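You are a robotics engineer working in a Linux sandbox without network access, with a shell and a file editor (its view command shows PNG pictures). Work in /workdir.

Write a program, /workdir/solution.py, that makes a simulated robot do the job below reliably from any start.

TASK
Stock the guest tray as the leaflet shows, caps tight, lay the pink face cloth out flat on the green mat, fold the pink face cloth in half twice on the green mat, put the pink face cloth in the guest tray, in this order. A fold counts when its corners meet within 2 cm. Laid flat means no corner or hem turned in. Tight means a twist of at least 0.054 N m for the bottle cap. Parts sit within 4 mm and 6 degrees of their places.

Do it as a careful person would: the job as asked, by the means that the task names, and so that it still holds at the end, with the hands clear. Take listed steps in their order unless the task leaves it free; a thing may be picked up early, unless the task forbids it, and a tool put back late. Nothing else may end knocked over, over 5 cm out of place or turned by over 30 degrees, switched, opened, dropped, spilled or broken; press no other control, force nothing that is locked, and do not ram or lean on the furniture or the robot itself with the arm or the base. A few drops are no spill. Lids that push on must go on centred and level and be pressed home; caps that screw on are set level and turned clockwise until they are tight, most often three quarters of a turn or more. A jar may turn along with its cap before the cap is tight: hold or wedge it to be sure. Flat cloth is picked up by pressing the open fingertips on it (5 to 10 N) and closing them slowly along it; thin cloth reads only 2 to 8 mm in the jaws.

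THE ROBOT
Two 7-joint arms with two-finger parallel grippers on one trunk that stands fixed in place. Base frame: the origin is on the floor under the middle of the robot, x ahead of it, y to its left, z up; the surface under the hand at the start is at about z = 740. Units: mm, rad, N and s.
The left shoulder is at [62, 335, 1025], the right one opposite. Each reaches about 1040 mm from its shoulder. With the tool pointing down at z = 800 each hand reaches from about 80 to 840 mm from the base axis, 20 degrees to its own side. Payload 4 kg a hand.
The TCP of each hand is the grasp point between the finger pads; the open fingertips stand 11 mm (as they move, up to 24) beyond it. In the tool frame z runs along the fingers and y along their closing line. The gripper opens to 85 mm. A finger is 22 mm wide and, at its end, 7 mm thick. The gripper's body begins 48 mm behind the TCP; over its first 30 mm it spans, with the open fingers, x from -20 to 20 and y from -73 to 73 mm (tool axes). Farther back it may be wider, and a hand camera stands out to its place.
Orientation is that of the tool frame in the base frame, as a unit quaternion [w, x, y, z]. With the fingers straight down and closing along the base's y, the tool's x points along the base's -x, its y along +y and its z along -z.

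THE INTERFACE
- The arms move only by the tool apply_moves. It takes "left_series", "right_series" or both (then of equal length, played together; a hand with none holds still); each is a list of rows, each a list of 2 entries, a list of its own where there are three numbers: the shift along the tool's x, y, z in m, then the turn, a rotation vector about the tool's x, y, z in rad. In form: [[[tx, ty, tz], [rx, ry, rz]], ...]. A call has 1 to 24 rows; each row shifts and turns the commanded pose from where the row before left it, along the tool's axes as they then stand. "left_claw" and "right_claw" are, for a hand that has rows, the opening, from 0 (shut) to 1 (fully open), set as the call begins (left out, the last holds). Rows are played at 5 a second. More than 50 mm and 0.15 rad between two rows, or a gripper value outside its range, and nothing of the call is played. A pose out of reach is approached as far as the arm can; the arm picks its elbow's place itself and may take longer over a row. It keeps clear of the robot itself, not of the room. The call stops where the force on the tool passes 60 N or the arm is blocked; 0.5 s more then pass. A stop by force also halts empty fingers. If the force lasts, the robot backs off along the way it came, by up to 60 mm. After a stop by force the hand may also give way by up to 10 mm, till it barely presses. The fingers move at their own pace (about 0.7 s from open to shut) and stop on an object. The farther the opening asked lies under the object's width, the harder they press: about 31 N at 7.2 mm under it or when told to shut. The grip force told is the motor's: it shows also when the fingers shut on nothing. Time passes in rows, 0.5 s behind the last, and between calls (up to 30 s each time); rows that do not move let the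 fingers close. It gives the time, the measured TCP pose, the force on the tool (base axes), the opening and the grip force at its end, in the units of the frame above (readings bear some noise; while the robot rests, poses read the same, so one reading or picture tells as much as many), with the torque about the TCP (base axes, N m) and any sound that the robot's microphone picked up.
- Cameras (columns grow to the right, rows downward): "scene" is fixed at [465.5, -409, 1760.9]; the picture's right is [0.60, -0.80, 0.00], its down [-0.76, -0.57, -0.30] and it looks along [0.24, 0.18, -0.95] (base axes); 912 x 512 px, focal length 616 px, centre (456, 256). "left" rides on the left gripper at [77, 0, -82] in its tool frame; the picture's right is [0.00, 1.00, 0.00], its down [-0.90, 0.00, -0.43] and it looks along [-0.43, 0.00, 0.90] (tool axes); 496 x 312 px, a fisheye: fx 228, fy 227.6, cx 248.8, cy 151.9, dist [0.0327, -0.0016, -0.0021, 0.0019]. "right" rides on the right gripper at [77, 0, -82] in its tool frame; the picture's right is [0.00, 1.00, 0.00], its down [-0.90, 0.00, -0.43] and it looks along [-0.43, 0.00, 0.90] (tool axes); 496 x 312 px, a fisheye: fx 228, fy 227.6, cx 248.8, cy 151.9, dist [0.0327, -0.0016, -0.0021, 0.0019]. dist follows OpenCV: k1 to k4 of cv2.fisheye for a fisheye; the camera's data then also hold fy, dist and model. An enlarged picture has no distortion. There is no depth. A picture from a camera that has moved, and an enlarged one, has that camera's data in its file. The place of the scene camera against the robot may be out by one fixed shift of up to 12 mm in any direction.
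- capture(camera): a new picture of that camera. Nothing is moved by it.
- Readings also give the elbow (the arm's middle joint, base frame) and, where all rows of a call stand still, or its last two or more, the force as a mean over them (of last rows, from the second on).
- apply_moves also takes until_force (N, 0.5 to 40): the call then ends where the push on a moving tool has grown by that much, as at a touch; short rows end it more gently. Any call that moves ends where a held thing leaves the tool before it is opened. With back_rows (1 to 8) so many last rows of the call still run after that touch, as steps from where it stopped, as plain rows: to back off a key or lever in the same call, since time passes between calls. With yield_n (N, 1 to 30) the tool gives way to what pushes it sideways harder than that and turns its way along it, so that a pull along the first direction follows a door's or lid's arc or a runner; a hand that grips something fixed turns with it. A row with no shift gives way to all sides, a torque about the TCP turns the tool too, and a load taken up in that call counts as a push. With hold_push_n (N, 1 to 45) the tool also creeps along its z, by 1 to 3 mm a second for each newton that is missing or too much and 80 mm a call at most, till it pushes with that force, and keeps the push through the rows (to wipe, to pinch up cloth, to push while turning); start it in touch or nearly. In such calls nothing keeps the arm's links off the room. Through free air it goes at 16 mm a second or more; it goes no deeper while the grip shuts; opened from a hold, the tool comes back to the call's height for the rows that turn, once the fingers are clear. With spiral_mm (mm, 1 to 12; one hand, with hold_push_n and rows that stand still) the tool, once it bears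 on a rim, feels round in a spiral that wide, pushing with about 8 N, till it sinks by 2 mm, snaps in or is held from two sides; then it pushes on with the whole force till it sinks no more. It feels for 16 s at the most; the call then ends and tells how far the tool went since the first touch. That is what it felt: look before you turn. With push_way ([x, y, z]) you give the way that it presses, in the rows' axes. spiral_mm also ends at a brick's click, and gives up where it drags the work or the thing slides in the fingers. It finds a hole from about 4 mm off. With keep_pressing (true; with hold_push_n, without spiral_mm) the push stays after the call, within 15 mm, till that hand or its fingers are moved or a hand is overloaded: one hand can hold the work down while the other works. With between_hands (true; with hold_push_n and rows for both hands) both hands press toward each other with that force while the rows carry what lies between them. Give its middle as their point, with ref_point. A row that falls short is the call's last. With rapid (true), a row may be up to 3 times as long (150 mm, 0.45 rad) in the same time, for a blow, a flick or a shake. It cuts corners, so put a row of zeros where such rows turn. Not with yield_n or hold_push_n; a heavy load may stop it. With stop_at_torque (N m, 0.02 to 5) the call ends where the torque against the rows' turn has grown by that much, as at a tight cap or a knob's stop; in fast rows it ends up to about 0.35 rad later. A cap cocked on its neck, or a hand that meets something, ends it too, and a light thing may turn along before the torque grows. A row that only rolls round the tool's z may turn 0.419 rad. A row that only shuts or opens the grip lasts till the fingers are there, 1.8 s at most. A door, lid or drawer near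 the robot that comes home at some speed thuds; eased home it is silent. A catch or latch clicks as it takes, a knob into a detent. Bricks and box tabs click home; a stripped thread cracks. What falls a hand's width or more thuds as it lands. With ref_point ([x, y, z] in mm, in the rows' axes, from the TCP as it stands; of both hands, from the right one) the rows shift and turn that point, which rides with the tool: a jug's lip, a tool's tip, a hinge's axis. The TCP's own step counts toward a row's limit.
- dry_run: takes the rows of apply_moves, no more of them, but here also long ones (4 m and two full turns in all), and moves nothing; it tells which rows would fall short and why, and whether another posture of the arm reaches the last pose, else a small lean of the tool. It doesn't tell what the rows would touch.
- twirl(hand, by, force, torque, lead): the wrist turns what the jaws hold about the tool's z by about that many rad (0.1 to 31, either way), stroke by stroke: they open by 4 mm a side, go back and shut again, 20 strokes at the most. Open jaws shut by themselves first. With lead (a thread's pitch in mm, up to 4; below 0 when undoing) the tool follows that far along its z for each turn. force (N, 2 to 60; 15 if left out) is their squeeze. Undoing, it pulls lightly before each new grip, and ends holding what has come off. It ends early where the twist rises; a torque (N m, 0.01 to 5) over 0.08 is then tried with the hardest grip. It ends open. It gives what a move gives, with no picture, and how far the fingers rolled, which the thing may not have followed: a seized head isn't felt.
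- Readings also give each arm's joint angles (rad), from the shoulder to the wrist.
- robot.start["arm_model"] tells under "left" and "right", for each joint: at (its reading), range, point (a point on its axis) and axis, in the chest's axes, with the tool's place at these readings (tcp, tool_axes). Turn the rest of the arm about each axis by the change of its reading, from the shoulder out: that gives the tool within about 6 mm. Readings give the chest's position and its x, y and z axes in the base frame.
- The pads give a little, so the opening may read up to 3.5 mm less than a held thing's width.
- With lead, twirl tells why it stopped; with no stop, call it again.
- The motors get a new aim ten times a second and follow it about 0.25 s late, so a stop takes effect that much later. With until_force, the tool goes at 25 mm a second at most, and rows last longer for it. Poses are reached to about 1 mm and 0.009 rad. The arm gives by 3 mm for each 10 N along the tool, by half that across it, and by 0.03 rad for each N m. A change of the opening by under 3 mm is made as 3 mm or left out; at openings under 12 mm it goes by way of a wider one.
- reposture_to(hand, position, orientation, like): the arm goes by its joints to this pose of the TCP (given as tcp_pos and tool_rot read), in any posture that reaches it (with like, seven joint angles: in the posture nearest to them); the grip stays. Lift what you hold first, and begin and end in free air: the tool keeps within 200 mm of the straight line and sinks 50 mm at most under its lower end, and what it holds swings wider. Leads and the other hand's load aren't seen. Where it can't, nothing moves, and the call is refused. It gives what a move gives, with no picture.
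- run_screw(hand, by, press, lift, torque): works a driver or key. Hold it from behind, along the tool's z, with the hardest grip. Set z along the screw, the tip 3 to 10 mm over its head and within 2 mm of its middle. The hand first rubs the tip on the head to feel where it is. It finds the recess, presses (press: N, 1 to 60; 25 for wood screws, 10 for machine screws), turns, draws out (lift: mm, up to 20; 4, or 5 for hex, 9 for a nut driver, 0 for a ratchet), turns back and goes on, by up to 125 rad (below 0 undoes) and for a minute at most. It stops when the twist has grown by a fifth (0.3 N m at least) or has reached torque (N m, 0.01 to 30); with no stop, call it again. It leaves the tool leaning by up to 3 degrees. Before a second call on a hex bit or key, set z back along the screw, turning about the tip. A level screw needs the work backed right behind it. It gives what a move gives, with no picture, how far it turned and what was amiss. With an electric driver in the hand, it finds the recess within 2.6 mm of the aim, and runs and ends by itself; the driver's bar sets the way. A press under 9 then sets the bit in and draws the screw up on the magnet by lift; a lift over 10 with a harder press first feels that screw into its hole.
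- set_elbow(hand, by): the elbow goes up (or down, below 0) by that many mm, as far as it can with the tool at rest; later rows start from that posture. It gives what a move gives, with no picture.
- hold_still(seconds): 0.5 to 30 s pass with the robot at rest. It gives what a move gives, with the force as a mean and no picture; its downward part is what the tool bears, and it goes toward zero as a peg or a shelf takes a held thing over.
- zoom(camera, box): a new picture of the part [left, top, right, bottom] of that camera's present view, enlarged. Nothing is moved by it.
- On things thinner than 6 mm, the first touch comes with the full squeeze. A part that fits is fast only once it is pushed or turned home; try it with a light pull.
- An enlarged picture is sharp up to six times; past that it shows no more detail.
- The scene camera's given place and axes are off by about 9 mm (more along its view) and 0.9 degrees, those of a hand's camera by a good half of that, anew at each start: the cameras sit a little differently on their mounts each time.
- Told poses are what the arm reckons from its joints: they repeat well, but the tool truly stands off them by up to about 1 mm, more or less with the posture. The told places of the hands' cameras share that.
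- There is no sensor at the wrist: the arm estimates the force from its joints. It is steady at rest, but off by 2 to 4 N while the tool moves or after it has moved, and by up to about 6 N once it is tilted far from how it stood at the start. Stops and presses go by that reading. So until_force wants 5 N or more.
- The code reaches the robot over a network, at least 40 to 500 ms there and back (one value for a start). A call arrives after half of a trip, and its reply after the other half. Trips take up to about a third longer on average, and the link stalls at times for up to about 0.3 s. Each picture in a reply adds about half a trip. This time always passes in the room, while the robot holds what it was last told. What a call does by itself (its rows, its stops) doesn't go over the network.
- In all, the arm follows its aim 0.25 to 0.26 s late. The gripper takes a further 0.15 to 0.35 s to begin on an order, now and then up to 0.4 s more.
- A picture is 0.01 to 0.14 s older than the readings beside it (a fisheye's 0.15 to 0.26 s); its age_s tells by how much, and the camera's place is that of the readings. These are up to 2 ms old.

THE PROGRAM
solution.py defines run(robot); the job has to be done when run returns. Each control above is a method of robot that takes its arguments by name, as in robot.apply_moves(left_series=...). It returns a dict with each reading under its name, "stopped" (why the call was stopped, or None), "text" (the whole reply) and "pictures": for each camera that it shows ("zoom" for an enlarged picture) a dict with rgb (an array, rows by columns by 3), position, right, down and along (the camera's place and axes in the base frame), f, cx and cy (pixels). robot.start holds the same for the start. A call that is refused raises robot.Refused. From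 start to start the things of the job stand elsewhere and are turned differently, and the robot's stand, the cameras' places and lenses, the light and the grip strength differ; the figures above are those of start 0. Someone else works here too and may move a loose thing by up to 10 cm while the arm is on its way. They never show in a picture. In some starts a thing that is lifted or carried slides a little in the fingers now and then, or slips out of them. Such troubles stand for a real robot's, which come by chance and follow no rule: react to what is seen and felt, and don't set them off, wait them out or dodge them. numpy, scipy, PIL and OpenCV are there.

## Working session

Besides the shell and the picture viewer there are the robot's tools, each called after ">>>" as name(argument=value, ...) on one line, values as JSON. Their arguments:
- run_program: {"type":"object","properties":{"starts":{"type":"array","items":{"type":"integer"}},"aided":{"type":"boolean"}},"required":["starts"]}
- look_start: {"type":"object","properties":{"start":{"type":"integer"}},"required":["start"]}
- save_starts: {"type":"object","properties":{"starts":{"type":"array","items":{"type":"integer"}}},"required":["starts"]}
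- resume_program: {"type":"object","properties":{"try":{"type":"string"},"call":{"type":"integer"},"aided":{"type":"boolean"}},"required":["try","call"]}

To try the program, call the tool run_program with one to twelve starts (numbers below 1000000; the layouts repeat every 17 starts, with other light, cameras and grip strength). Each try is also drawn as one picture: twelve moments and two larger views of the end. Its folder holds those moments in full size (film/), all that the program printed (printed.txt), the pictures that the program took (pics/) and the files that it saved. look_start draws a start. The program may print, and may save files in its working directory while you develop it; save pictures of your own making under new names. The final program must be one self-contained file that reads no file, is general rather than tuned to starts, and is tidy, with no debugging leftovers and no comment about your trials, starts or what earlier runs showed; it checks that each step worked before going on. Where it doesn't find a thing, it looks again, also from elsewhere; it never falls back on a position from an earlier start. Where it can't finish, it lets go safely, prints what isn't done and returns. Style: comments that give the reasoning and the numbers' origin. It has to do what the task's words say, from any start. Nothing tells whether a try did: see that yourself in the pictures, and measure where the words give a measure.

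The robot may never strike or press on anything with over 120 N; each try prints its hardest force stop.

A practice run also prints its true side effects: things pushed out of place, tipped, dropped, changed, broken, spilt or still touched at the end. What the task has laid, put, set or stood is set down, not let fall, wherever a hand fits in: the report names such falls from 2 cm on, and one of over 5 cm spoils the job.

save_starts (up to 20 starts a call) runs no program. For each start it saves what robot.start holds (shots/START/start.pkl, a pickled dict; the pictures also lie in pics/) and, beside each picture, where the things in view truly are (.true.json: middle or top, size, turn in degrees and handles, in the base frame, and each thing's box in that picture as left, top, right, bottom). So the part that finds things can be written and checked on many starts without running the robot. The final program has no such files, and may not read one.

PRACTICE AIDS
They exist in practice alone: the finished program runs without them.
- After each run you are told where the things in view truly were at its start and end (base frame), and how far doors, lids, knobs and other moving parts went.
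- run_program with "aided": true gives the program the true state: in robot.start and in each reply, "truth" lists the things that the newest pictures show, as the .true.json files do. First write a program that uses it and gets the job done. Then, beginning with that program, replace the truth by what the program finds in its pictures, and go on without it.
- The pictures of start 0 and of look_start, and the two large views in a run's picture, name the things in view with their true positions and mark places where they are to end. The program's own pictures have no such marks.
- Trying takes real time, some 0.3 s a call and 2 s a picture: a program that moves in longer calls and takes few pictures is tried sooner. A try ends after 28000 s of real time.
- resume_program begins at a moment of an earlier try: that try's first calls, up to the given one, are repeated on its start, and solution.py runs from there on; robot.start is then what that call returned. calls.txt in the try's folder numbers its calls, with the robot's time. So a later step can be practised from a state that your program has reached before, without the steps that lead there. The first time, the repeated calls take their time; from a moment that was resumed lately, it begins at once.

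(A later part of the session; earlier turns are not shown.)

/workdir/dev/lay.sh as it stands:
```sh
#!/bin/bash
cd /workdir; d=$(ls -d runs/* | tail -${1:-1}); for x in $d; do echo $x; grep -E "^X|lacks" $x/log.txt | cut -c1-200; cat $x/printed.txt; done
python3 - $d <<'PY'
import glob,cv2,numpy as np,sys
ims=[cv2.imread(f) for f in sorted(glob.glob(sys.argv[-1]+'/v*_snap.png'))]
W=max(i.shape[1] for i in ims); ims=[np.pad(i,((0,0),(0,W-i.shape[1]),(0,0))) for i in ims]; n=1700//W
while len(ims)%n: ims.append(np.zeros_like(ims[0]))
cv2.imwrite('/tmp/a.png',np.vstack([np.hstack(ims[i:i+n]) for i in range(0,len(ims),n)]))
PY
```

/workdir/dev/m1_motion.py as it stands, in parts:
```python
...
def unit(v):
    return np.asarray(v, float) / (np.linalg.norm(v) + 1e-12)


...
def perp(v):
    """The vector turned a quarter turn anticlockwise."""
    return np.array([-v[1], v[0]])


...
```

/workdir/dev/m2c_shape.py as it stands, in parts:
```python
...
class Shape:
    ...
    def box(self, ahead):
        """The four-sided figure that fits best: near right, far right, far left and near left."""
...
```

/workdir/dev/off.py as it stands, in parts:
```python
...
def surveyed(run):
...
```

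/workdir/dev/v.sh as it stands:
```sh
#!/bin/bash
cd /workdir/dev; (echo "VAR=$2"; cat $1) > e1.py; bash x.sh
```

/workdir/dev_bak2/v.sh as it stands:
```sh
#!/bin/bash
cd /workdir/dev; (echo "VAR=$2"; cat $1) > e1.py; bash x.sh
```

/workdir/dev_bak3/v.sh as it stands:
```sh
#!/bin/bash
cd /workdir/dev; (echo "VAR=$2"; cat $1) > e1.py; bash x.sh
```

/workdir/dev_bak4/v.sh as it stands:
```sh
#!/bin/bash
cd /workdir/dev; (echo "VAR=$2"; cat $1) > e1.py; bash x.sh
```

```bash
cd /workdir && nproc && cat > /tmp/t2.py <<'E'
exec(open('/workdir/dev/off.py').read())
log=lambda *a:None
from multiprocessing import Pool
def f(run):
    try:
        w=surveyed(run); d=dict(w.room.__dict__); d['tray']=(w.room.tray.middle,w.room.tray.yaw); return run,(d,w.eyes.fix['right'])
    except Exception as e: return run,None
runs=[os.path.basename(d) for d in sorted(glob.glob('/workdir/runs/057_*')+glob.glob('/workdir/runs/061_*'))]
with Pool(3) as p: pickle.dump(dict(p.map(f,runs)),open('/tmp/rooms.pkl','wb'))
E
(OMP_NUM_THREADS=1 python3 /tmp/t2.py > /tmp/t2.log 2>&1 &) ; bash dev/v.sh e_lay.py "dict(left=1,press=0,skip=('hang',),path=((-75, 190, 0, 0), (-75, 145, 5, 0), (-42, 85, 15, 0), (-5, 52, 27, 0), (15, 42, 30, 0)))"
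```

```text
2
built
```

>>> resume_program(try="061_start1714", call=482, aided=true)

```text
start 1714: the program ran to its end; ended at 848 s after 40 calls; force stops 0; side effects: none; picture: runs/068_start1714/film.png
truly, at the start (base frame, mm): guest tray middle [450.0, -359.0, 750.0], turned 151.0 degrees; little shampoo bottle middle [355.0, -359.0, 780.0], turned 151.0 degrees; little lotion bottle middle [441.0, -407.0, 780.0], turned 151.0 degrees; round soap middle [402.0, -285.0, 757.0], turned 151.0 degrees; bottle cap middle [425.0, -345.0, 753.0], turned 151.0 degrees; bottle cap middle [491.0, -325.0, 753.0], turned 151.0 degrees; pink face cloth middle [819.0, -380.0, 762.0], its own corners [[859.0, -324.0, 743.0], [769.0, -363.0, 743.0], [776.0, -517.0, 743.0], [925.0, -342.0, 744.0]], 33% lying open; green mat top [640.0, -115.0, 740.0], turned -90.0 degrees; guest tray inside top [420.0, -343.0, 745.0], turned 151.0 degrees; yellow t-shirt middle [624.0, 154.0, 763.0], its own corners (two of the hem, then the upper outer ends) [[535.0, 135.0, 742.0], [605.0, 76.0, 755.0], [679.0, 67.0, 751.0], [589.0, 256.0, 741.0]], the middle of its top edge [731.0, 122.0, 754.0], 24% lying open; guest tray leaflet middle [931.0, -40.0, 873.0], turned -84.0 degrees
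truly, at the end (base frame, mm): guest tray middle [454.0, -355.0, 750.0], turned 152.0 degrees; little shampoo bottle middle [507.0, -451.0, 780.0], turned 152.0 degrees; little lotion bottle middle [532.0, -405.0, 780.0], turned 152.0 degrees; round soap middle [560.0, -352.0, 757.0], turned 151.0 degrees; bottle cap middle [532.0, -405.0, 814.0], turned -29.0 degrees; bottle cap middle [507.0, -451.0, 814.0], turned -29.0 degrees; pink face cloth middle [425.0, -340.0, 762.0], its own corners [[435.0, -425.0, 748.0], [444.0, -429.0, 751.0], [443.0, -427.0, 764.0], [410.0, -394.0, 748.0]], 24% lying open; green mat top [640.0, -115.0, 740.0], turned -90.0 degrees; guest tray inside top [425.0, -339.0, 745.0], turned 152.0 degrees; yellow t-shirt middle [624.0, 154.0, 763.0], its own corners (two of the hem, then the upper outer ends) [[535.0, 135.0, 742.0], [605.0, 76.0, 755.0], [679.0, 67.0, 751.0], [589.0, 256.0, 741.0]], the middle of its top edge [731.0, 122.0, 754.0], 24% lying open
```

```bash
cd /workdir && bash dev/lay.sh; ls -la /tmp/rooms.pkl
```

```text
runs/068_start1714
X var {'left': 1, 'press': 0, 'skip': ('hang',), 'path': ((-75, 190, 0, 0), (-75, 145, 5, 0), (-42, 85, 15, 0), (-5, 52, 27, 0), (15, 42, 30, 0))}
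X before   side/lead [[-6, 1], [1, 2], [3, 0], [-3, -2]] z [3, 10, 18, 26] spread 9 w 84.80 from tip [389, 200] 180 [-0.0, 0.0]
X shut     side/lead [[-10, 0], [-1, 2], [-2, 10], [2, -12]] z [8, 15, 20, 53] spread 22 w 10.70 from tip [36, 19] 9 [6.0, -15.0]
X stow [(4, 90), (63, -180), (77, 0)] lead -118.00 first [89.8, -14.9, 6.0]
X laid     side/lead [[-29, 12], [-4, 3], [-5, 7], [9, -11]] z [25, 42, 46, 88] spread 44 w 9.70 from tip [34, 22] 47 [6.0, -30.0]
X o        side/lead [[-51, -11], [-4, 0], [2, 3], [2, -3]] z [8, 25, 35, 49] spread 54 w 50.00 from tip [41, 30] 47 [6.0, -30.0]
X end      side/lead [[-43, -15], [-6, 1], [4, 0], [2, -1]] z [8, 8, 11, 24] spread 49 w 69.90 from tip [33, 28] 90 [6.0, -30.0]
-rw-r--r-- 1 agent agent 122377 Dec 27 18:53 /tmp/rooms.pkl
```

View /tmp/a.png

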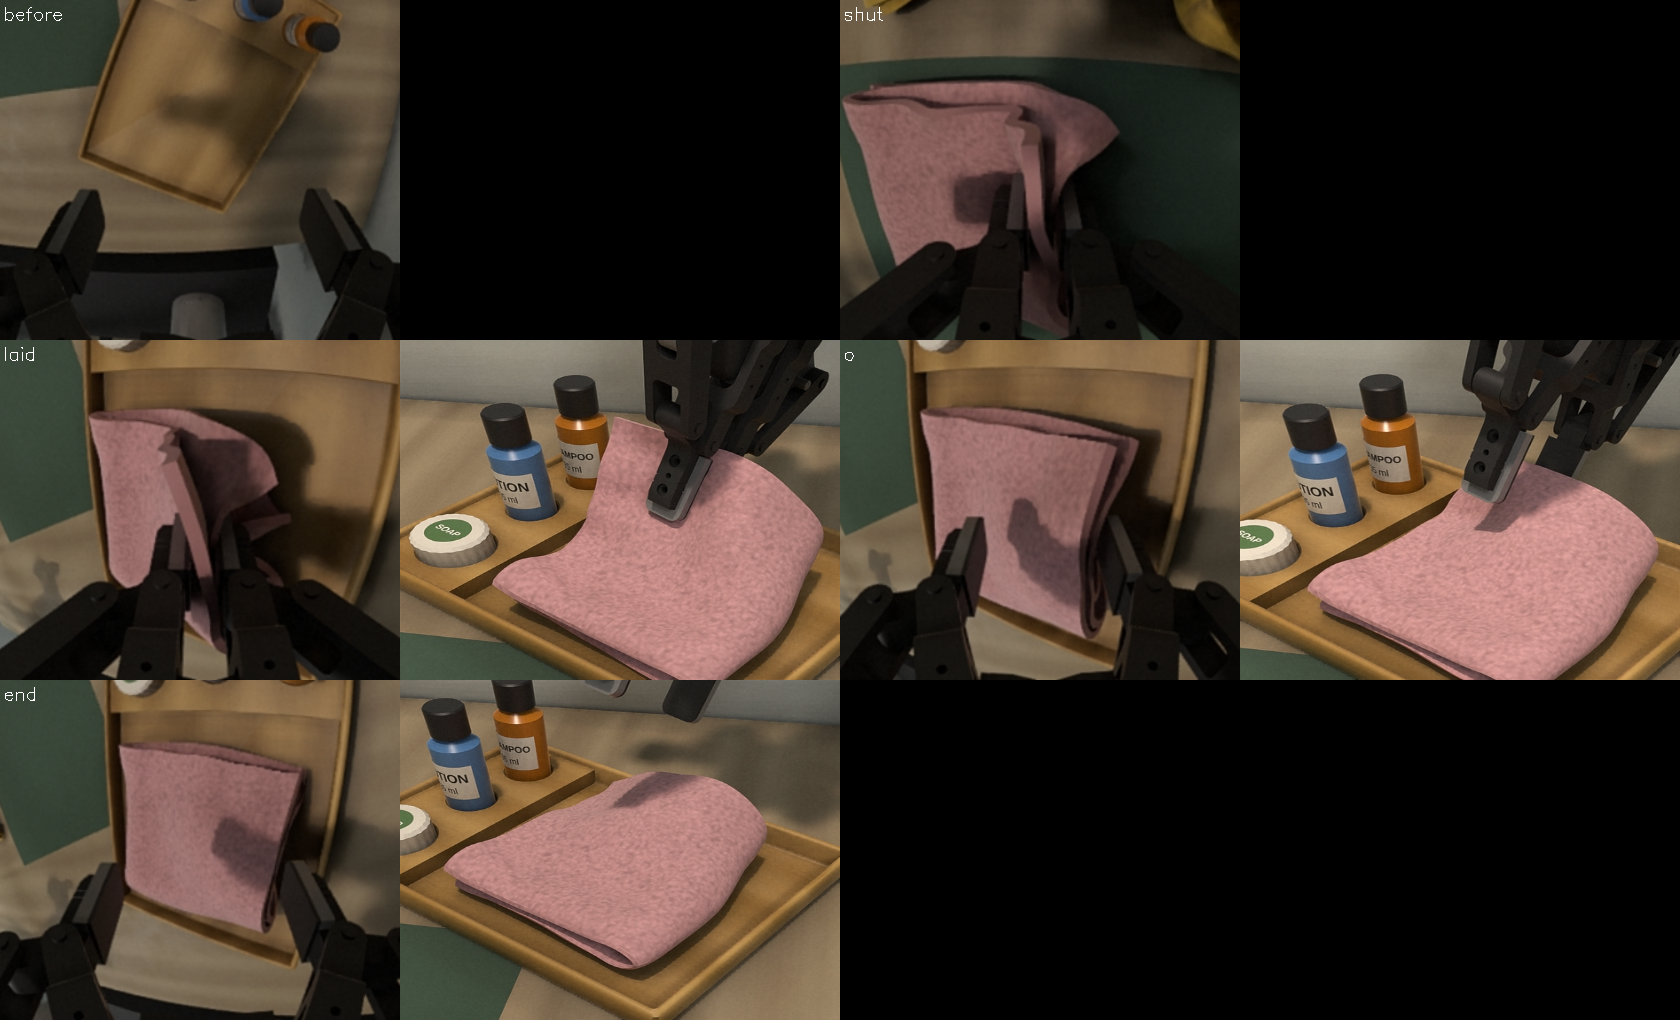

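```bash
cd /workdir && cat dev/e_stow2.py | cut -c1-220 | head -70; grep -H -E "^X (var|before|end)" runs/04[7-9]*/log.txt runs/05[0-3]*/log.txt | sed 's/runs\///; s/\/log.txt//' | cut -c1-170 | head -120
```

```text
def side(w, tag, at, half=60):
    if tag[0] in 'wph' or not PICS and tag != 'free': return
    lens = w.eyes.lens('left'); u = lens.pixel(at); k = 228 * half / dist(at, lens.place)
    box = [int(max(0, u[0] - 1.4 * k)), int(max(0, u[1] - k)), int(min(496, u[0] + 1.4 * k)), int(min(312, u[1] + k))]
    r = w.arms.robot.zoom(camera='left', box=box); note_truth(r)
    im = cv2.resize(r['pictures']['zoom']['rgb'], (448, 320)); _n[0] += 1
    cv2.putText(im, tag, (3, 20), 0, .6, (255, 255, 255), 1); cv2.imwrite(f'v{_n[0]:03d}_snap.png', im[..., ::-1])
    c = true_corners()
    if c.any(): st(w, tag, c)
def st(w, tag, c):
    c = c[ORDER]; F = np.column_stack([way(90), way(0)])
    d = np.linalg.norm(c[:, None, :2] - c[:, :2], axis=2); m = w.arms.measured('right')
    log('X', tag, np.round((c[1:, :2] - c[0, :2]) @ F).astype(int).tolist(), 'z', (c[:, 2] - 740).astype(int).tolist(), 'spread', round(d.max()), 'w', w.arms.width('right'), 'tip', np.round((c[0, :2] - m[:2]) @ F).astype
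def grip(w, shape, W=54., aside=10., thick=14., gap=4., press=7, step=8, path=((-75, 145), (-40, 85), (12, 32), (37, 19)), keep=0.0, rel='old', push=4, wide=54, pics=True):
    global PICS; PICS = pics
    arms, box = w.arms, shape.box(w.ahead())
    along = unit(box[2] - box[1]); inward = perp(along); out = -inward
    if pics: arms.go('left', pose(box[2] + (-25, 190), TABLE + 50, -90, 66 * way(-90)), opening=85)
    spot = (box[1] + box[2]) / 2 + aside * along
    at = np.append(box[2] + 25 * inward - 20 * along, TABLE + 25)
    tilt = np.degrees(np.arcsin(thick / W))
    poses, lack = w.stance({'right': pose(spot + inward * (W / 2 - gap), TABLE + thick / 2, heading(along), tilt * inward)}, W, swivel=6.0)
    log('X side', lack, poses['right'][3:])
    w.travel('right', shifted(poses['right'], z=45), W)
    w.press_on(poses); side(w, 'press', at)
    ws = np.arange(W - step, 13, -step)
    for i, width in enumerate(ws):
        arms.play({'right': [shifted(arms.aim['right'], step / 2 * inward)] * 2}, width, hold_push_n=press)
        if i in (len(ws) // 2, len(ws) - 1): side(w, f'w{width}', at)
    arms.stay(['right'], 2, opening=0, hold_push_n=press); side(w, 'shut', at)
    first = arms.aim['right'].copy()
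    goal = shape.middle + (first[:2] - shape.middle) @ along * along
    go = lambda xy, z, k=1: {'right': pose(xy, TABLE + z, first[3], first[4:] - (1 - k) * (first[4:] @ out) * out)}
    w.follow([go(first[:2] - f * out, z) for f, z in ((10, 45), (70, 155), (70, 195))] + [go(goal - 75 * out, 190, keep)])
    arms.stay(['right'], 3); side(w, 'hang', np.append(goal - 75 * out + 50 * along, TABLE + 150), 90)
    w.follow([go(goal + f * out, z, keep) for f, z in path], 100); arms.stay(['right']); side(w, 'laid', at)
    if rel == 'old':
        arms.stay(['right'], 3, opening=wide); side(w, 'open', at)
        arms.go('right', shifted(arms.aim['right'], 5 * out, 60), 100)
    elif rel == 'rev':
        arms.stay(['right'], 2, hold_push_n=push)
        for width in np.linspace(arms.width('right'), wide, 4)[1:]:
            arms.play({'right': [shifted(arms.aim['right'], (width - arms.width('right')) / 2 * out)] * 2}, width, hold_push_n=push)
        side(w, 'open', at)
        arms.go('right', shifted(arms.aim['right'], 8 * out, 60), 100)
    elif rel == 'away':
        arms.stay(['right'], 3, opening=wide); side(w, 'open', at)
        arms.go('right', [shifted(arms.aim['right'], 25 * out, 22), shifted(arms.aim['right'], 35 * out, 60)], 80)
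    arms.stay(['right']); side(w, 'free', at)
    shape = seeit(w, shape.middle, 180.0, 360.0, TABLE + 12); w.is_neat(shape, 2, w.ahead()); log('X mid', shape.middle - goal)
    return shape
def run(robot):
    global ORDER
    w, shape = revive(robot)
    c0 = spy(w); ORDER = np.argsort(c0[:, 2]); log('X var', VAR); st(w, 'before', c0)
    w.room.rim_gaps = lambda p, o: np.ones(1)
    shape = grip(w, shape, **VAR)
    grip(w, shape, **dict(VAR, pics=False))

def seeit(w, *a):
    w.park = lambda hand: None
    return w.see(*a)
050_start257:X var {}
050_start257:X before [[7, -2], [11, -4], [1, -8]] z [3, 8, 15, 24] spread 12 w 85.10 tip [67, 112] 238
051_start257:X var {'keep': 1.0, 'rel': 'rev', 'path': ((-75, 145), (-40, 85), (8, 30), (26, 12))}
051_start257:X before [[7, -2], [11, -4], [1, -8]] z [3, 8, 15, 24] spread 12 w 85.10 tip [67, 112] 238
052_start257:X var {'keep': 2.4, 'rel': 'away', 'wide': 34, 'path': ((-75, 145), (-40, 88), (12, 40), (40, 24))}
052_start257:X before [[7, -2], [11, -4], [1, -8]] z [3, 8, 15, 24] spread 12 w 85.10 tip [67, 112] 238
```

```bash
cd /workdir && bash dev/v.sh e_lay.py "dict(left=1,aside=37,press=0,skip=(),path=((-75, 190, 0, 0), (-75, 145, 5, 0), (-42, 85, 12, 0), (0, 45, 22, 0), (18, 32, 25, 0)))"
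```

```text
built
```

>>> resume_program(try="061_start1714", call=482, aided=true)

```text
start 1714: the program ran to its end; ended at 847 s after 41 calls; force stops 0; side effects: none; picture: runs/069_start1714/film.png
truly, at the start (base frame, mm): guest tray middle [450.0, -359.0, 750.0], turned 151.0 degrees; little shampoo bottle middle [355.0, -359.0, 780.0], turned 151.0 degrees; little lotion bottle middle [441.0, -407.0, 780.0], turned 151.0 degrees; round soap middle [402.0, -285.0, 757.0], turned 151.0 degrees; bottle cap middle [425.0, -345.0, 753.0], turned 151.0 degrees; bottle cap middle [491.0, -325.0, 753.0], turned 151.0 degrees; pink face cloth middle [819.0, -380.0, 762.0], its own corners [[859.0, -324.0, 743.0], [769.0, -363.0, 743.0], [776.0, -517.0, 743.0], [925.0, -342.0, 744.0]], 33% lying open; green mat top [640.0, -115.0, 740.0], turned -90.0 degrees; guest tray inside top [420.0, -343.0, 745.0], turned 151.0 degrees; yellow t-shirt middle [624.0, 154.0, 763.0], its own corners (two of the hem, then the upper outer ends) [[535.0, 135.0, 742.0], [605.0, 76.0, 755.0], [679.0, 67.0, 751.0], [589.0, 256.0, 741.0]], the middle of its top edge [731.0, 122.0, 754.0], 24% lying open; guest tray leaflet middle [931.0, -40.0, 873.0], turned -84.0 degrees
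truly, at the end (base frame, mm): guest tray middle [454.0, -355.0, 750.0], turned 152.0 degrees; little shampoo bottle middle [507.0, -451.0, 780.0], turned 152.0 degrees; little lotion bottle middle [532.0, -405.0, 780.0], turned 152.0 degrees; round soap middle [560.0, -352.0, 757.0], turned 151.0 degrees; bottle cap middle [532.0, -405.0, 814.0], turned -29.0 degrees; bottle cap middle [507.0, -451.0, 814.0], turned -29.0 degrees; pink face cloth middle [446.0, -332.0, 764.0], its own corners [[440.0, -419.0, 751.0], [445.0, -423.0, 760.0], [443.0, -421.0, 776.0], [432.0, -406.0, 748.0]], 24% lying open; green mat top [640.0, -115.0, 740.0], turned -90.0 degrees; guest tray inside top [425.0, -339.0, 745.0], turned 152.0 degrees; yellow t-shirt middle [624.0, 154.0, 763.0], its own corners (two of the hem, then the upper outer ends) [[535.0, 135.0, 742.0], [605.0, 76.0, 755.0], [679.0, 67.0, 751.0], [589.0, 256.0, 741.0]], the middle of its top edge [731.0, 122.0, 754.0], 24% lying open
```

```bash
cd /workdir && bash dev/lay.sh
```

```text
runs/069_start1714
X var {'left': 1, 'aside': 37, 'press': 0, 'skip': (), 'path': ((-75, 190, 0, 0), (-75, 145, 5, 0), (-42, 85, 12, 0), (0, 45, 22, 0), (18, 32, 25, 0))}
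X before   side/lead [[-6, 1], [1, 2], [3, 0], [-3, -2]] z [3, 10, 18, 26] spread 9 w 84.80 from tip [389, 200] 180 [-0.0, 0.0]
X shut     side/lead [[-8, 0], [-1, -2], [3, 3], [-1, -1]] z [3, 19, 22, 49] spread 11 w 12.40 from tip [16, 8] 10 [10.0, -15.0]
X stow [(4, 90), (5, -180), (68, 0)] lead -118.00 first [89.3, -14.9, 10.3]
X hang     side/lead [[-7, 12], [-2, 0], [3, 2], [-1, -2]] z [192, 206, 210, 235] spread 16 w 10.50 from tip [12, 3] 195 [10.0, -0.0]
X laid     side/lead [[-8, 3], [-2, -5], [2, -2], [0, 7]] z [25, 45, 48, 73] spread 12 w 10.50 from tip [13, 11] 36 [10.0, -25.0]
X o        side/lead [[-18, -8], [-4, -1], [4, 1], [0, 0]] z [8, 11, 40, 45] spread 23 w 50.40 from tip [7, 25] 37 [10.0, -25.0]
X end      side/lead [[-16, -8], [-3, -1], [3, 1], [0, 0]] z [8, 11, 20, 36] spread 21 w 70.30 from tip [6, 20] 96 [10.0, -25.0]
```

View /tmp/a.png

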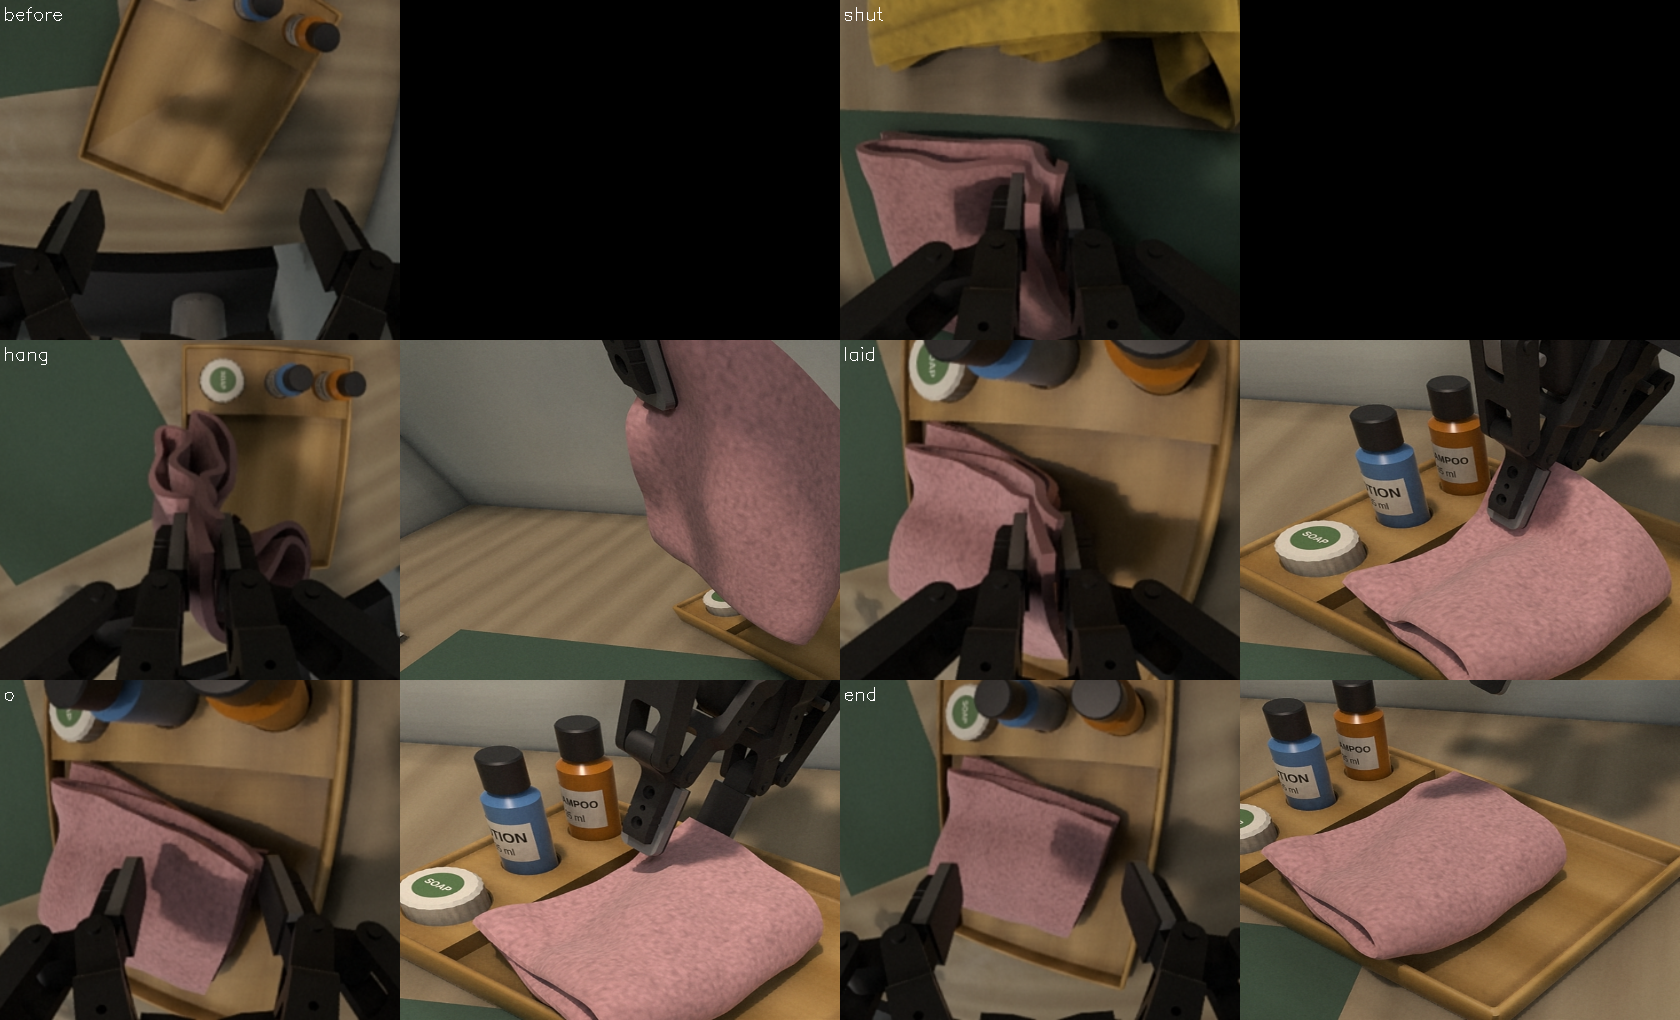

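```bash
cd /workdir && cat dev/e_stow.py | cut -c1-200 | head -60; for d in dev_bak1 dev_bak2 dev_bak3; do echo == $d; sed -n '/def stow/,/^    def /p' $d/m5_cloth.py 2>/dev/null | head -24| cut -c1-200; done; grep -l -i "spine" dev*/*.py runs/*/solution.py 2>/dev/null | head
```

```text
def snap(w, tag):
    v = w.eyes.capture('right'); _n[0] += 1
    im = cv2.resize(v.rgb[100:312, 110:390], None, fx=2, fy=2, interpolation=cv2.INTER_CUBIC)
    cv2.putText(im, tag, (3, 20), 0, .6, (255, 255, 255), 1); cv2.imwrite(f'v{_n[0]:03d}_snap.png', im[..., ::-1])
def st(w, tag, lead, c=None):
    c = (spy(w) if c is None else c)[ORDER]; F = np.column_stack([way(lead), way(lead - 90)])
    d = np.linalg.norm(c[:, None, :2] - c[:, :2], axis=2)
    log('X', tag, np.round((c[1:, :2] - c[0, :2]) @ F).astype(int).tolist(), 'z', (c[:, 2] - 740).astype(int).tolist(), 'spread', round(d.max()), 'w', w.arms.width('right'), 'tip', np.round((c[0, :2] 
def corner(w, shape, W):
    arms, box = w.arms, shape.box(w.ahead())
    out = unit(unit(box[2] - box[3]) + unit(box[2] - box[1]))
    spot = box[2] - (W / 2 - 5) * out
    poses, lack = w.stance({'right': pose(spot, TABLE, heading(out), 8 * out)}, W, swivel=4.0)
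    log('X corner', lack, poses['right'][3:])
    w.travel('right', shifted(poses['right'], z=45), W)
    w.press_on(poses); snap(w, 'press')
    for width in np.linspace(W, 20, 4)[1:]:
        arms.stay(['right'], 2, opening=width, hold_push_n=7)
    snap(w, '20')
    arms.stay(['right'], 2, opening=0, hold_push_n=7); snap(w, 'shut'); st(w, 'shut', 90)
    first = arms.aim['right'].copy()
    goal = w.on_bed(-60, -60)
    go = lambda xy, z: {'right': pose(xy, TABLE + z, first[3], first[4:])}
    w.follow([go(first[:2] - f * out, z) for f, z in ((10, 45), (80, 180), (80, 230))] + [go(goal - 110 * out, 225)])
    arms.stay(['right'], 3); snap(w, 'hang')
    w.follow([go(goal + f * out, z) for f, z in ((-110, 180), (-50, 100), (25, 35), (55, 19))], 100); snap(w, 'laid'); st(w, 'laid', 90)
    w.let_go(['right'], 50.0, 5 * out)
    shape = w.see(goal, 180.0, 360.0, TABLE + 12); st(w, 'free', 90, true_corners()); w.is_neat(shape, 2, w.ahead())
def side(w, shape, W, at, thick=16.0, gap=4, press=7):
    arms, box = w.arms, shape.box(w.ahead())
    along = unit(box[2] - box[3]); inward = -perp(along)
    spot = (box[2] + box[3]) / 2 + at * along
    tilt = np.degrees(np.arcsin(thick / W))
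    poses, lack = w.stance({'right': pose(spot + inward * (W / 2 - gap), TABLE + thick / 2, heading(along), 12 * along + tilt * inward)}, W, swivel=6.0)
    log('X side', lack, poses['right'][3:])
    w.travel('right', shifted(poses['right'], z=45), W)
    w.press_on(poses); snap(w, 'press')
    for i, width in enumerate(np.arange(W - 8, 13, -8)):
        arms.play({'right': [shifted(arms.aim['right'], 4 * inward)] * 2}, width, hold_push_n=press)
        if i == 2: snap(w, 'mid')
    arms.stay(['right'], 2, opening=0, hold_push_n=press); snap(w, 'shut'); st(w, 'shut', 90)
    first = arms.aim['right'].copy()
    goal = w.on_bed(-60, -60); out = -inward
    go = lambda xy, z, k=1: {'right': pose(xy, TABLE + z, first[3], first[4:] - (1 - k) * (first[4:] @ out) * out)}
    w.follow([go(first[:2] - f * out, z) for f, z in ((10, 45), (70, 155), (70, 195))] + [go(goal - 90 * out, 190, 0)])
    arms.stay(['right'], 3); snap(w, 'hang')
    w.follow([go(goal + f * out, z, 0) for f, z in ((-90, 145), (-48, 80), (8, 30), (37, 19))], 100); snap(w, 'laid'); st(w, 'laid', 90)
    w.let_go(['right'], 50.0, 5 * out)
    shape = w.see(goal, 180.0, 360.0, TABLE + 12); st(w, 'free', 90, true_corners()); w.is_neat(shape, 2, w.ahead())
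def run(robot):
    global ORDER
    w, shape = revive(robot)
    c0 = spy(w); ORDER = np.argsort(c0[:, 2]); log('X var', VAR); st(w, 'before', 90, c0)
    w.room.rim_gaps = lambda p, o: np.ones(1)
    globals()[VAR[0]](w, shape, *VAR[1:])
def top(w, tag, goal):
    c = _sc[0]
    d = np.array((*goal, 760), float) - c['position']; z = d @ c['along']
    u = c['cx'] + c['f'] * (d @ c['right']) / z; v = c['cy'] + c['f'] * (d @ c['down']) / z; k = c['f'] * 200 / z
    r = w.arms.robot.zoom(camera='scene', box=[int(max(0, u - k)), int(max(0, v - k * .9)), int(min(912, u + k)), int(min(512, v + k * .9))])
== dev_bak1
    def stow(self, box):
        """Takes the folded cloth by its last fold and lays it in the tray, that fold leading."""
        arms, tray = self.arms, self.room.tray
        edge, inward = (box[0] + box[1]) / 2, perp(unit(box[1] - box[0]))
        wish = self.edge_wish(edge, inward, heading(inward) - 90, 55, 3, 14, 10)
        poses, lack = self.stance({'right': wish}, 55.0, swivel=5.0)
        middle = tray.at(INSIDE)
        options = []
        for lead in tray.yaw + np.arange(0, 360, 90):
            yaw = poses['right'][3] + wrap(lead - heading(-inward))
            wishes = [{'right': pose(middle + forward * way(lead), FLOOR + z, yaw, 10 * way(yaw) + 12 * -way(lead))}
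                      for forward, z in ((-85, 190), (-85, 145), (-40, 80), (20, 25), (38, 15))]
            ends = self.stance(wishes[-1], 50.0)
            options.append((ends[1] * 10 + dist(ends[0]['right'][4:], wishes[-1]['right'][4:]) + abs(yaw) / 30, lead, wishes))
        _, lead, wishes = min(options, key=lambda option: option[0])
        log('stow', lack, box, [round(o[0]) for o in options], lead - tray.yaw)  #DEV
        if not self.pinch(poses, 55.0):
            return self.let_go(['right'])
        first = arms.aim['right'].copy()
        lifts = [{'right': pose(first[:2] + forward * inward, TABLE + z, first[3], first[4:])}
                 for forward, z in ((10, 45), (70, 155), (70, 195))]
        self.follow(lifts + wishes[:1])
        arms.stay(['right'], 3)
        self.follow(wishes[1:], 100)
== dev_bak2
    def stow(self, shape):
        """Takes the folded cloth where its four corners lie, which keeps them together, and lays it in the tray."""
        arms, tray, box = self.arms, self.room.tray, shape.box(self.ahead())
        out = unit(unit(box[2] - box[3]) + unit(box[2] - box[1]))
        # Both fingertips go on the mat, 5 outside the hems, and square the layers as they close.
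        poses, _ = self.stance({'right': pose(box[2] - 35 * out, TABLE, heading(out), 10 * out)}, 80.0, swivel=4.0)
        self.travel('right', shifted(poses['right'], z=45), 80.0)
        if self.has_moved(shape, poses['right'][:2]):
            return
        self.press_on(poses)
        for width in (60, 40, 20):
            arms.stay(poses, 2, opening=width, hold_push_n=7)
        if not self.shut(poses, 60.0, 4.0):
            return
        first, options = arms.aim['right'].copy(), []
        # The diagonal that passes the soap is used: on the other the cloth would brush the bottles.
        for yaw in self.yaws('right', tray.middle, tray.yaw + 45):
            # The cloth hangs 150 below the tips and swings down stiffly; its middle ends 77 behind them.
            wishes = [{'right': pose(tray.at(INSIDE) + forward * way(yaw), FLOOR + z, yaw, 12 * way(yaw))}
                      for forward, z in ((-55, 235), (-45, 160), (12, 100), (58, 45), (77, 17))]
            options.append((self.stance(wishes[-1], 50.0)[1] + self.stance(wishes[1], 15.0)[1] + abs(yaw - first[3]) / 60, wishes))
        wishes = min(options, key=lambda option: option[0])[1]
        log('stow', [round(o[0], 1) for o in options], wishes[0]['right'][3])  #DEV
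        self.follow([{'right': pose(first[:2] - back * out, TABLE + z, first[3], first[4:])}
== dev_bak3
    def stow(self, shape):
        """Takes the folded cloth by its far hems and lays it in the tray.

        Held there, the corners cannot flap, and what the grip shifts the layers is at right
        angles to what the second fold did, so the two do not add up.
        """
        arms, tray, box = self.arms, self.room.tray, shape.box(self.ahead())
        along = unit(box[2] - box[1])
        inward = perp(along)
        if not self.take_edge(shape, {'right': ((box[1] + box[2]) / 2 + 10 * along, heading(along))}, inward, 4):
            return
        first = arms.aim['right'].copy()
        aside, options = (first[:2] - shape.middle) @ along, []
        for yaw in self.yaws('right', tray.middle, tray.yaw, 90.0):
            # The cloth hangs 120 below the tips; laid down, its middle is 38 behind them.
            lead, side = way(yaw - 90), way(yaw)
            wishes = [{'right': pose(tray.at(INSIDE) + aside * side + forward * lead, FLOOR + z, yaw)}
                      for forward, z in ((-75, 190), (-75, 145), (-40, 85), (12, 32), (37, 19))]
            poses, lack = self.stance(wishes[-1], 50.0)
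            cost = 10 * (lack + self.stance(wishes[1], 15.0)[1]) + dist(poses['right'][4:], 0)
            # Led away from the wells, the cloth would hang against the bottles.
            options.append((cost + abs(yaw - first[3]) / 30 + 40 * (lead @ way(tray.yaw) > 0.5), lead, wishes))
        _, lead, wishes = min(options, key=lambda option: option[0])
        log('stow', [round(o[0]) for o in options], wrap(heading(lead) - tray.yaw))  #DEV
```

```bash
cd /workdir && python3 - <<'E'
s=open('dev/e_lay.py').read()
s=s.replace("    along = unit(box[2] - box[1]); inward = perp(along)\n","    box = np.roll(box, P.get('roll', 0), 0)\n    along = unit(box[2] - box[1]); inward = perp(along)\n")
open('dev/e_lay.py','w').write(s)
E
bash dev/v.sh e_lay.py "dict(left=1,steps=1,roll=1,aside=0,skip=('hang',),path=((-125, 190, 0, 0), (-125, 112, 0, 0), (-60, 100, 8, 0), (-22, 70, 12, 0), (10, 30, 15, 0), (27, 12, 15, 0)))"
```

```text
built
```

>>> resume_program(try="061_start1714", call=482, aided=true)

```text
start 1714: the program ran to its end; ended at 853 s after 53 calls; force stops 0; side effects: none; picture: runs/070_start1714/film.png
truly, at the start (base frame, mm): guest tray middle [450.0, -359.0, 750.0], turned 151.0 degrees; little shampoo bottle middle [355.0, -359.0, 780.0], turned 151.0 degrees; little lotion bottle middle [441.0, -407.0, 780.0], turned 151.0 degrees; round soap middle [402.0, -285.0, 757.0], turned 151.0 degrees; bottle cap middle [425.0, -345.0, 753.0], turned 151.0 degrees; bottle cap middle [491.0, -325.0, 753.0], turned 151.0 degrees; pink face cloth middle [819.0, -380.0, 762.0], its own corners [[859.0, -324.0, 743.0], [769.0, -363.0, 743.0], [776.0, -517.0, 743.0], [925.0, -342.0, 744.0]], 33% lying open; green mat top [640.0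, -115.0, 740.0], turned -90.0 degrees; guest tray inside top [420.0, -343.0, 745.0], turned 151.0 degrees; yellow t-shirt middle [624.0, 154.0, 763.0], its own corners (two of the hem, then the upper outer ends) [[535.0, 135.0, 742.0], [605.0, 76.0, 755.0], [679.0, 67.0, 751.0], [589.0, 256.0, 741.0]], the middle of its top edge [731.0, 122.0, 754.0], 24% lying open; guest tray leaflet middle [931.0, -40.0, 873.0], turned -84.0 degrees
truly, at the end (base frame, mm): guest tray middle [454.0, -355.0, 750.0], turned 152.0 degrees; little shampoo bottle middle [507.0, -451.0, 780.0], turned 152.0 degrees; little lotion bottle middle [532.0, -405.0, 780.0], turned 152.0 degrees; round soap middle [560.0, -352.0, 757.0], turned 151.0 degrees; bottle cap middle [532.0, -405.0, 814.0], turned -29.0 degrees; bottle cap middle [507.0, -451.0, 814.0], turned -29.0 degrees; pink face cloth middle [434.0, -334.0, 758.0], its own corners [[525.0, -318.0, 755.0], [520.0, -312.0, 763.0], [516.0, -323.0, 772.0], [528.0, -299.0, 749.0]], 26% lying open; green mat top [640.0, -115.0, 740.0], turned -90.0 degrees; guest tray inside top [425.0, -339.0, 745.0], turned 152.0 degrees; yellow t-shirt middle [624.0, 154.0, 763.0], its own corners (two of the hem, then the upper outer ends) [[535.0, 135.0, 742.0], [605.0, 76.0, 755.0], [679.0, 67.0, 751.0], [589.0, 256.0, 741.0]], the middle of its top edge [731.0, 122.0, 754.0], 24% lying open
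```

```bash
cd /workdir && bash dev/lay.sh
```

```text
runs/070_start1714
X var {'left': 1, 'steps': 1, 'roll': 1, 'aside': 0, 'skip': ('hang',), 'path': ((-125, 190, 0, 0), (-125, 112, 0, 0), (-60, 100, 8, 0), (-22, 70, 12, 0), (10, 30, 15, 0), (27, 12, 15, 0))}
X before   side/lead [[-6, 1], [1, 2], [3, 0], [-3, -2]] z [3, 10, 18, 26] spread 9 w 84.80 from tip [389, 200] 180 [-0.0, 0.0]
X shut     side/lead [[1, 5], [2, -1], [0, -2], [-2, 4]] z [3, 10, 18, 27] spread 7 w 11.10 from tip [65, -93] 10 [0.0, -15.0]
X stow [(1, 90), (88, -180), (46, 0)] lead -118.00 first [-1.0, 0.5, 15.4]
X way0     side/lead [[-2, 31], [3, 14], [0, 1], [-3, -14]] z [3, 19, 22, 36] spread 46 w 10.70 from tip [68, -19] 116 [0.0, 0.0]
X way1     side/lead [[-4, -1], [4, 2], [-2, -3], [-1, 1]] z [5, 22, 27, 38] spread 9 w 10.70 from tip [72, -49] 105 [0.0, -8.0]
X way2     side/lead [[-3, -11], [4, 0], [-3, -4], [-1, 4]] z [21, 15, 26, 28] spread 15 w 10.70 from tip [74, -53] 74 [0.0, -12.0]
X way3     side/lead [[-3, -13], [4, -1], [-3, -5], [-1, 6]] z [22, 18, 27, 33] spread 19 w 10.70 from tip [74, -82] 35 [0.0, -15.0]
X way4     side/lead [[-2, -18], [4, -2], [-3, -5], [-2, 6]] z [10, 15, 23, 32] spread 25 w 10.70 from tip [72, -92] 18 [0.0, -15.0]
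X open     side/lead [[-2, -20], [4, -2], [-3, -5], [-1, 7]] z [9, 15, 23, 32] spread 27 w 50.00 from tip [73, -110] 14 [0.0, -15.0]
X end      side/lead [[-2, -20], [4, -2], [-3, -5], [-1, 7]] z [9, 15, 23, 32] spread 27 w 69.90 from tip [74, -116] 73 [0.0, -15.0]
```

View /tmp/a.png

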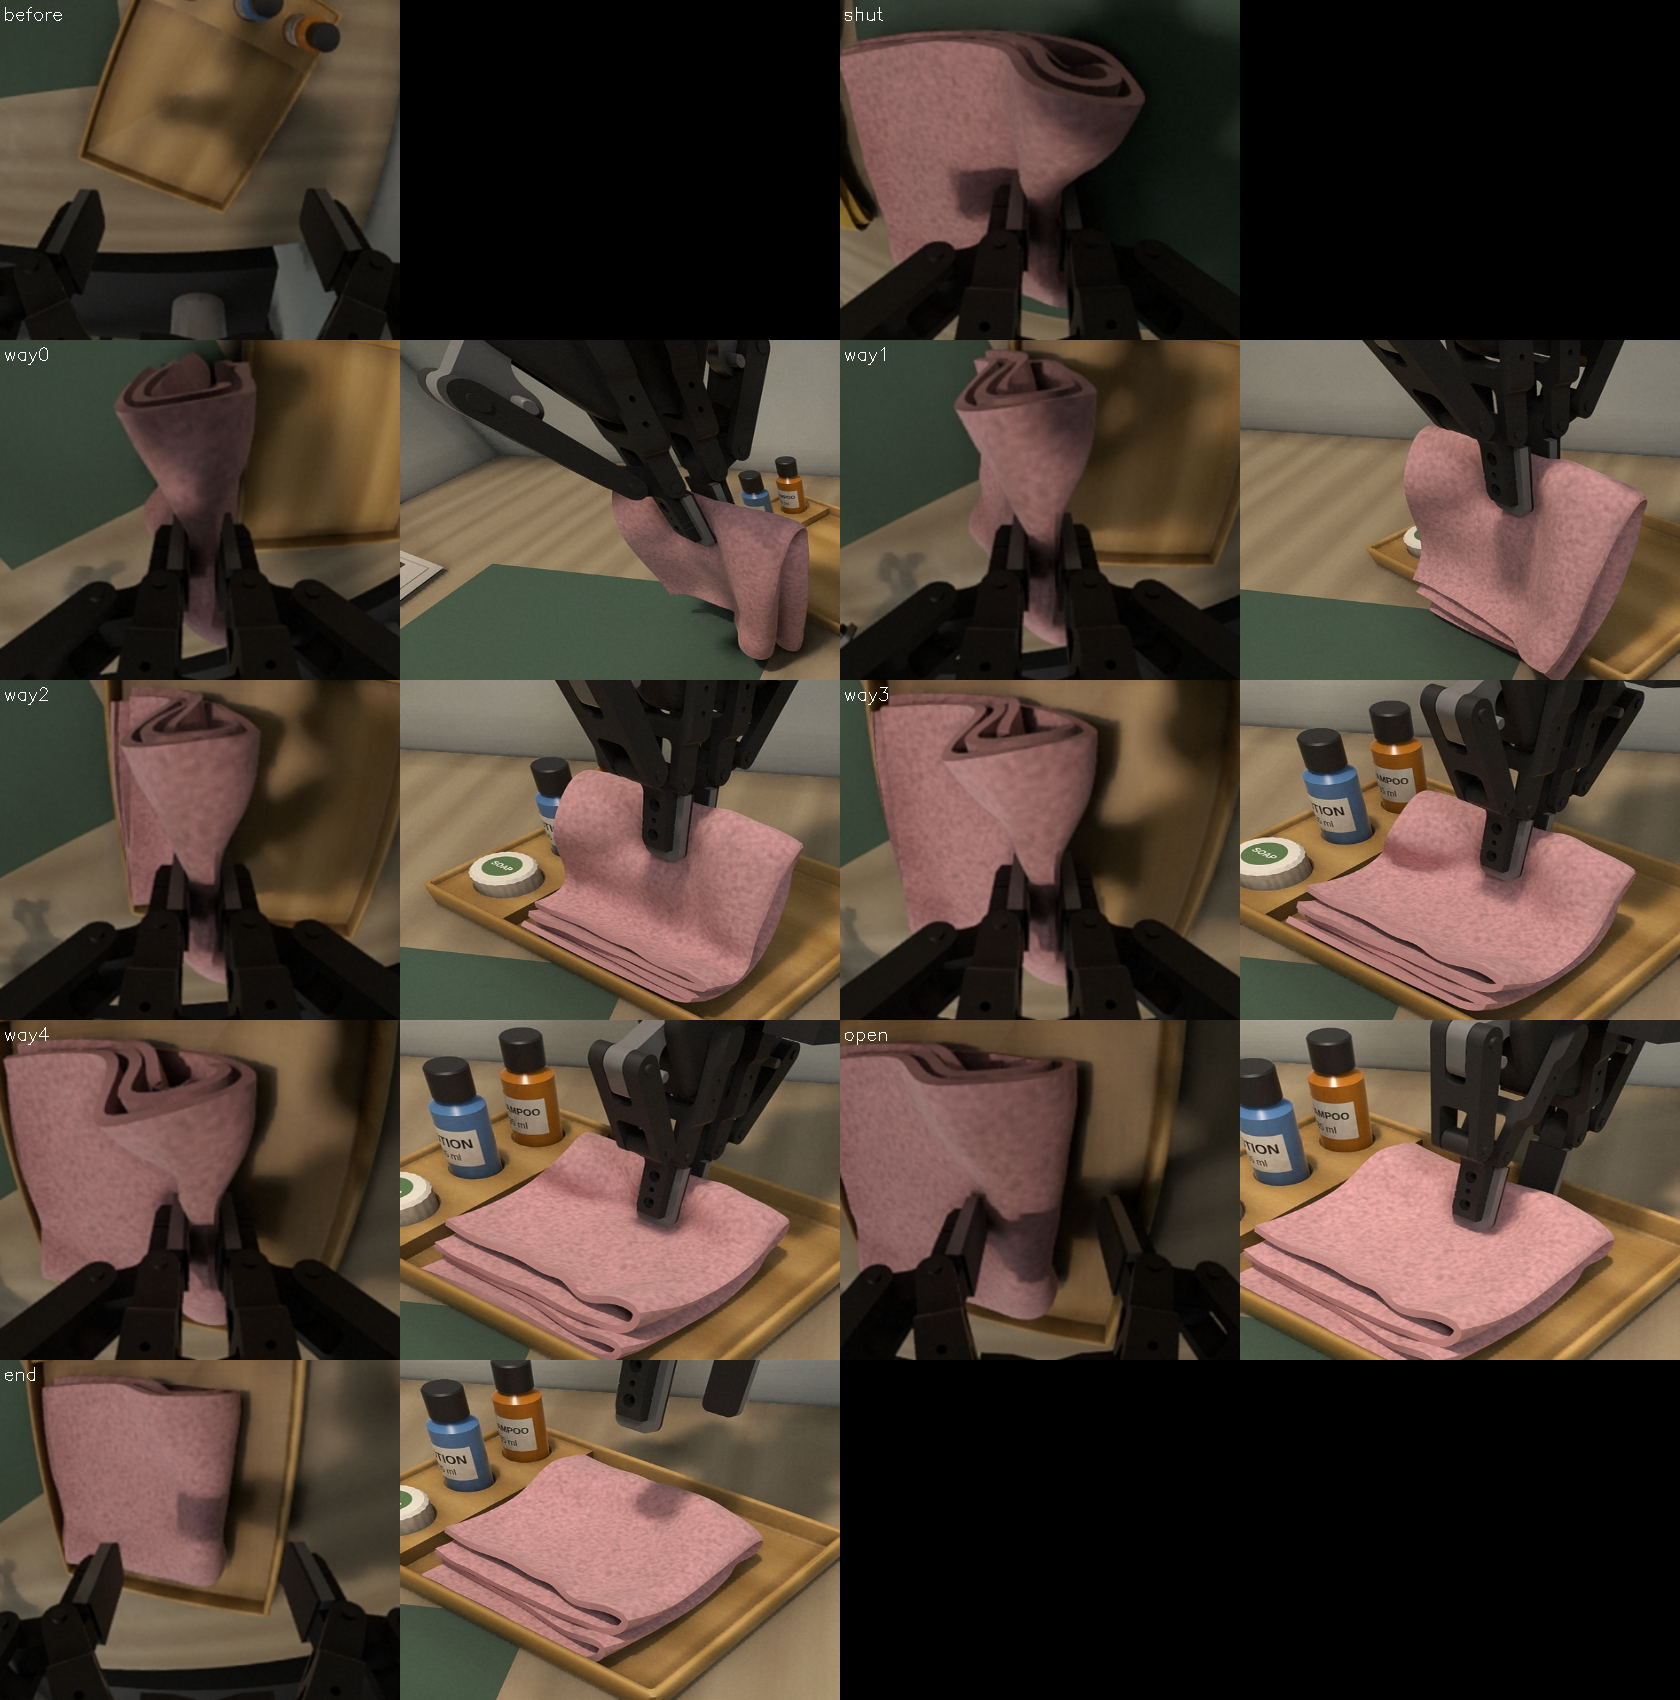

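```bash
cd /workdir && bash dev/v.sh e_lay.py "dict(left=1,steps=1,roll=1,aside=0,skip=('hang','way0','way1','way2','way3'),path=((-125, 190, 0, 0), (-125, 116, 0, 0), (-60, 105, 8, 0), (-15, 72, 12, 0), (20, 32, 15, 0), (42, 12, 15, 0), (22, 10, 15, 0)))"
```

```text
built
```

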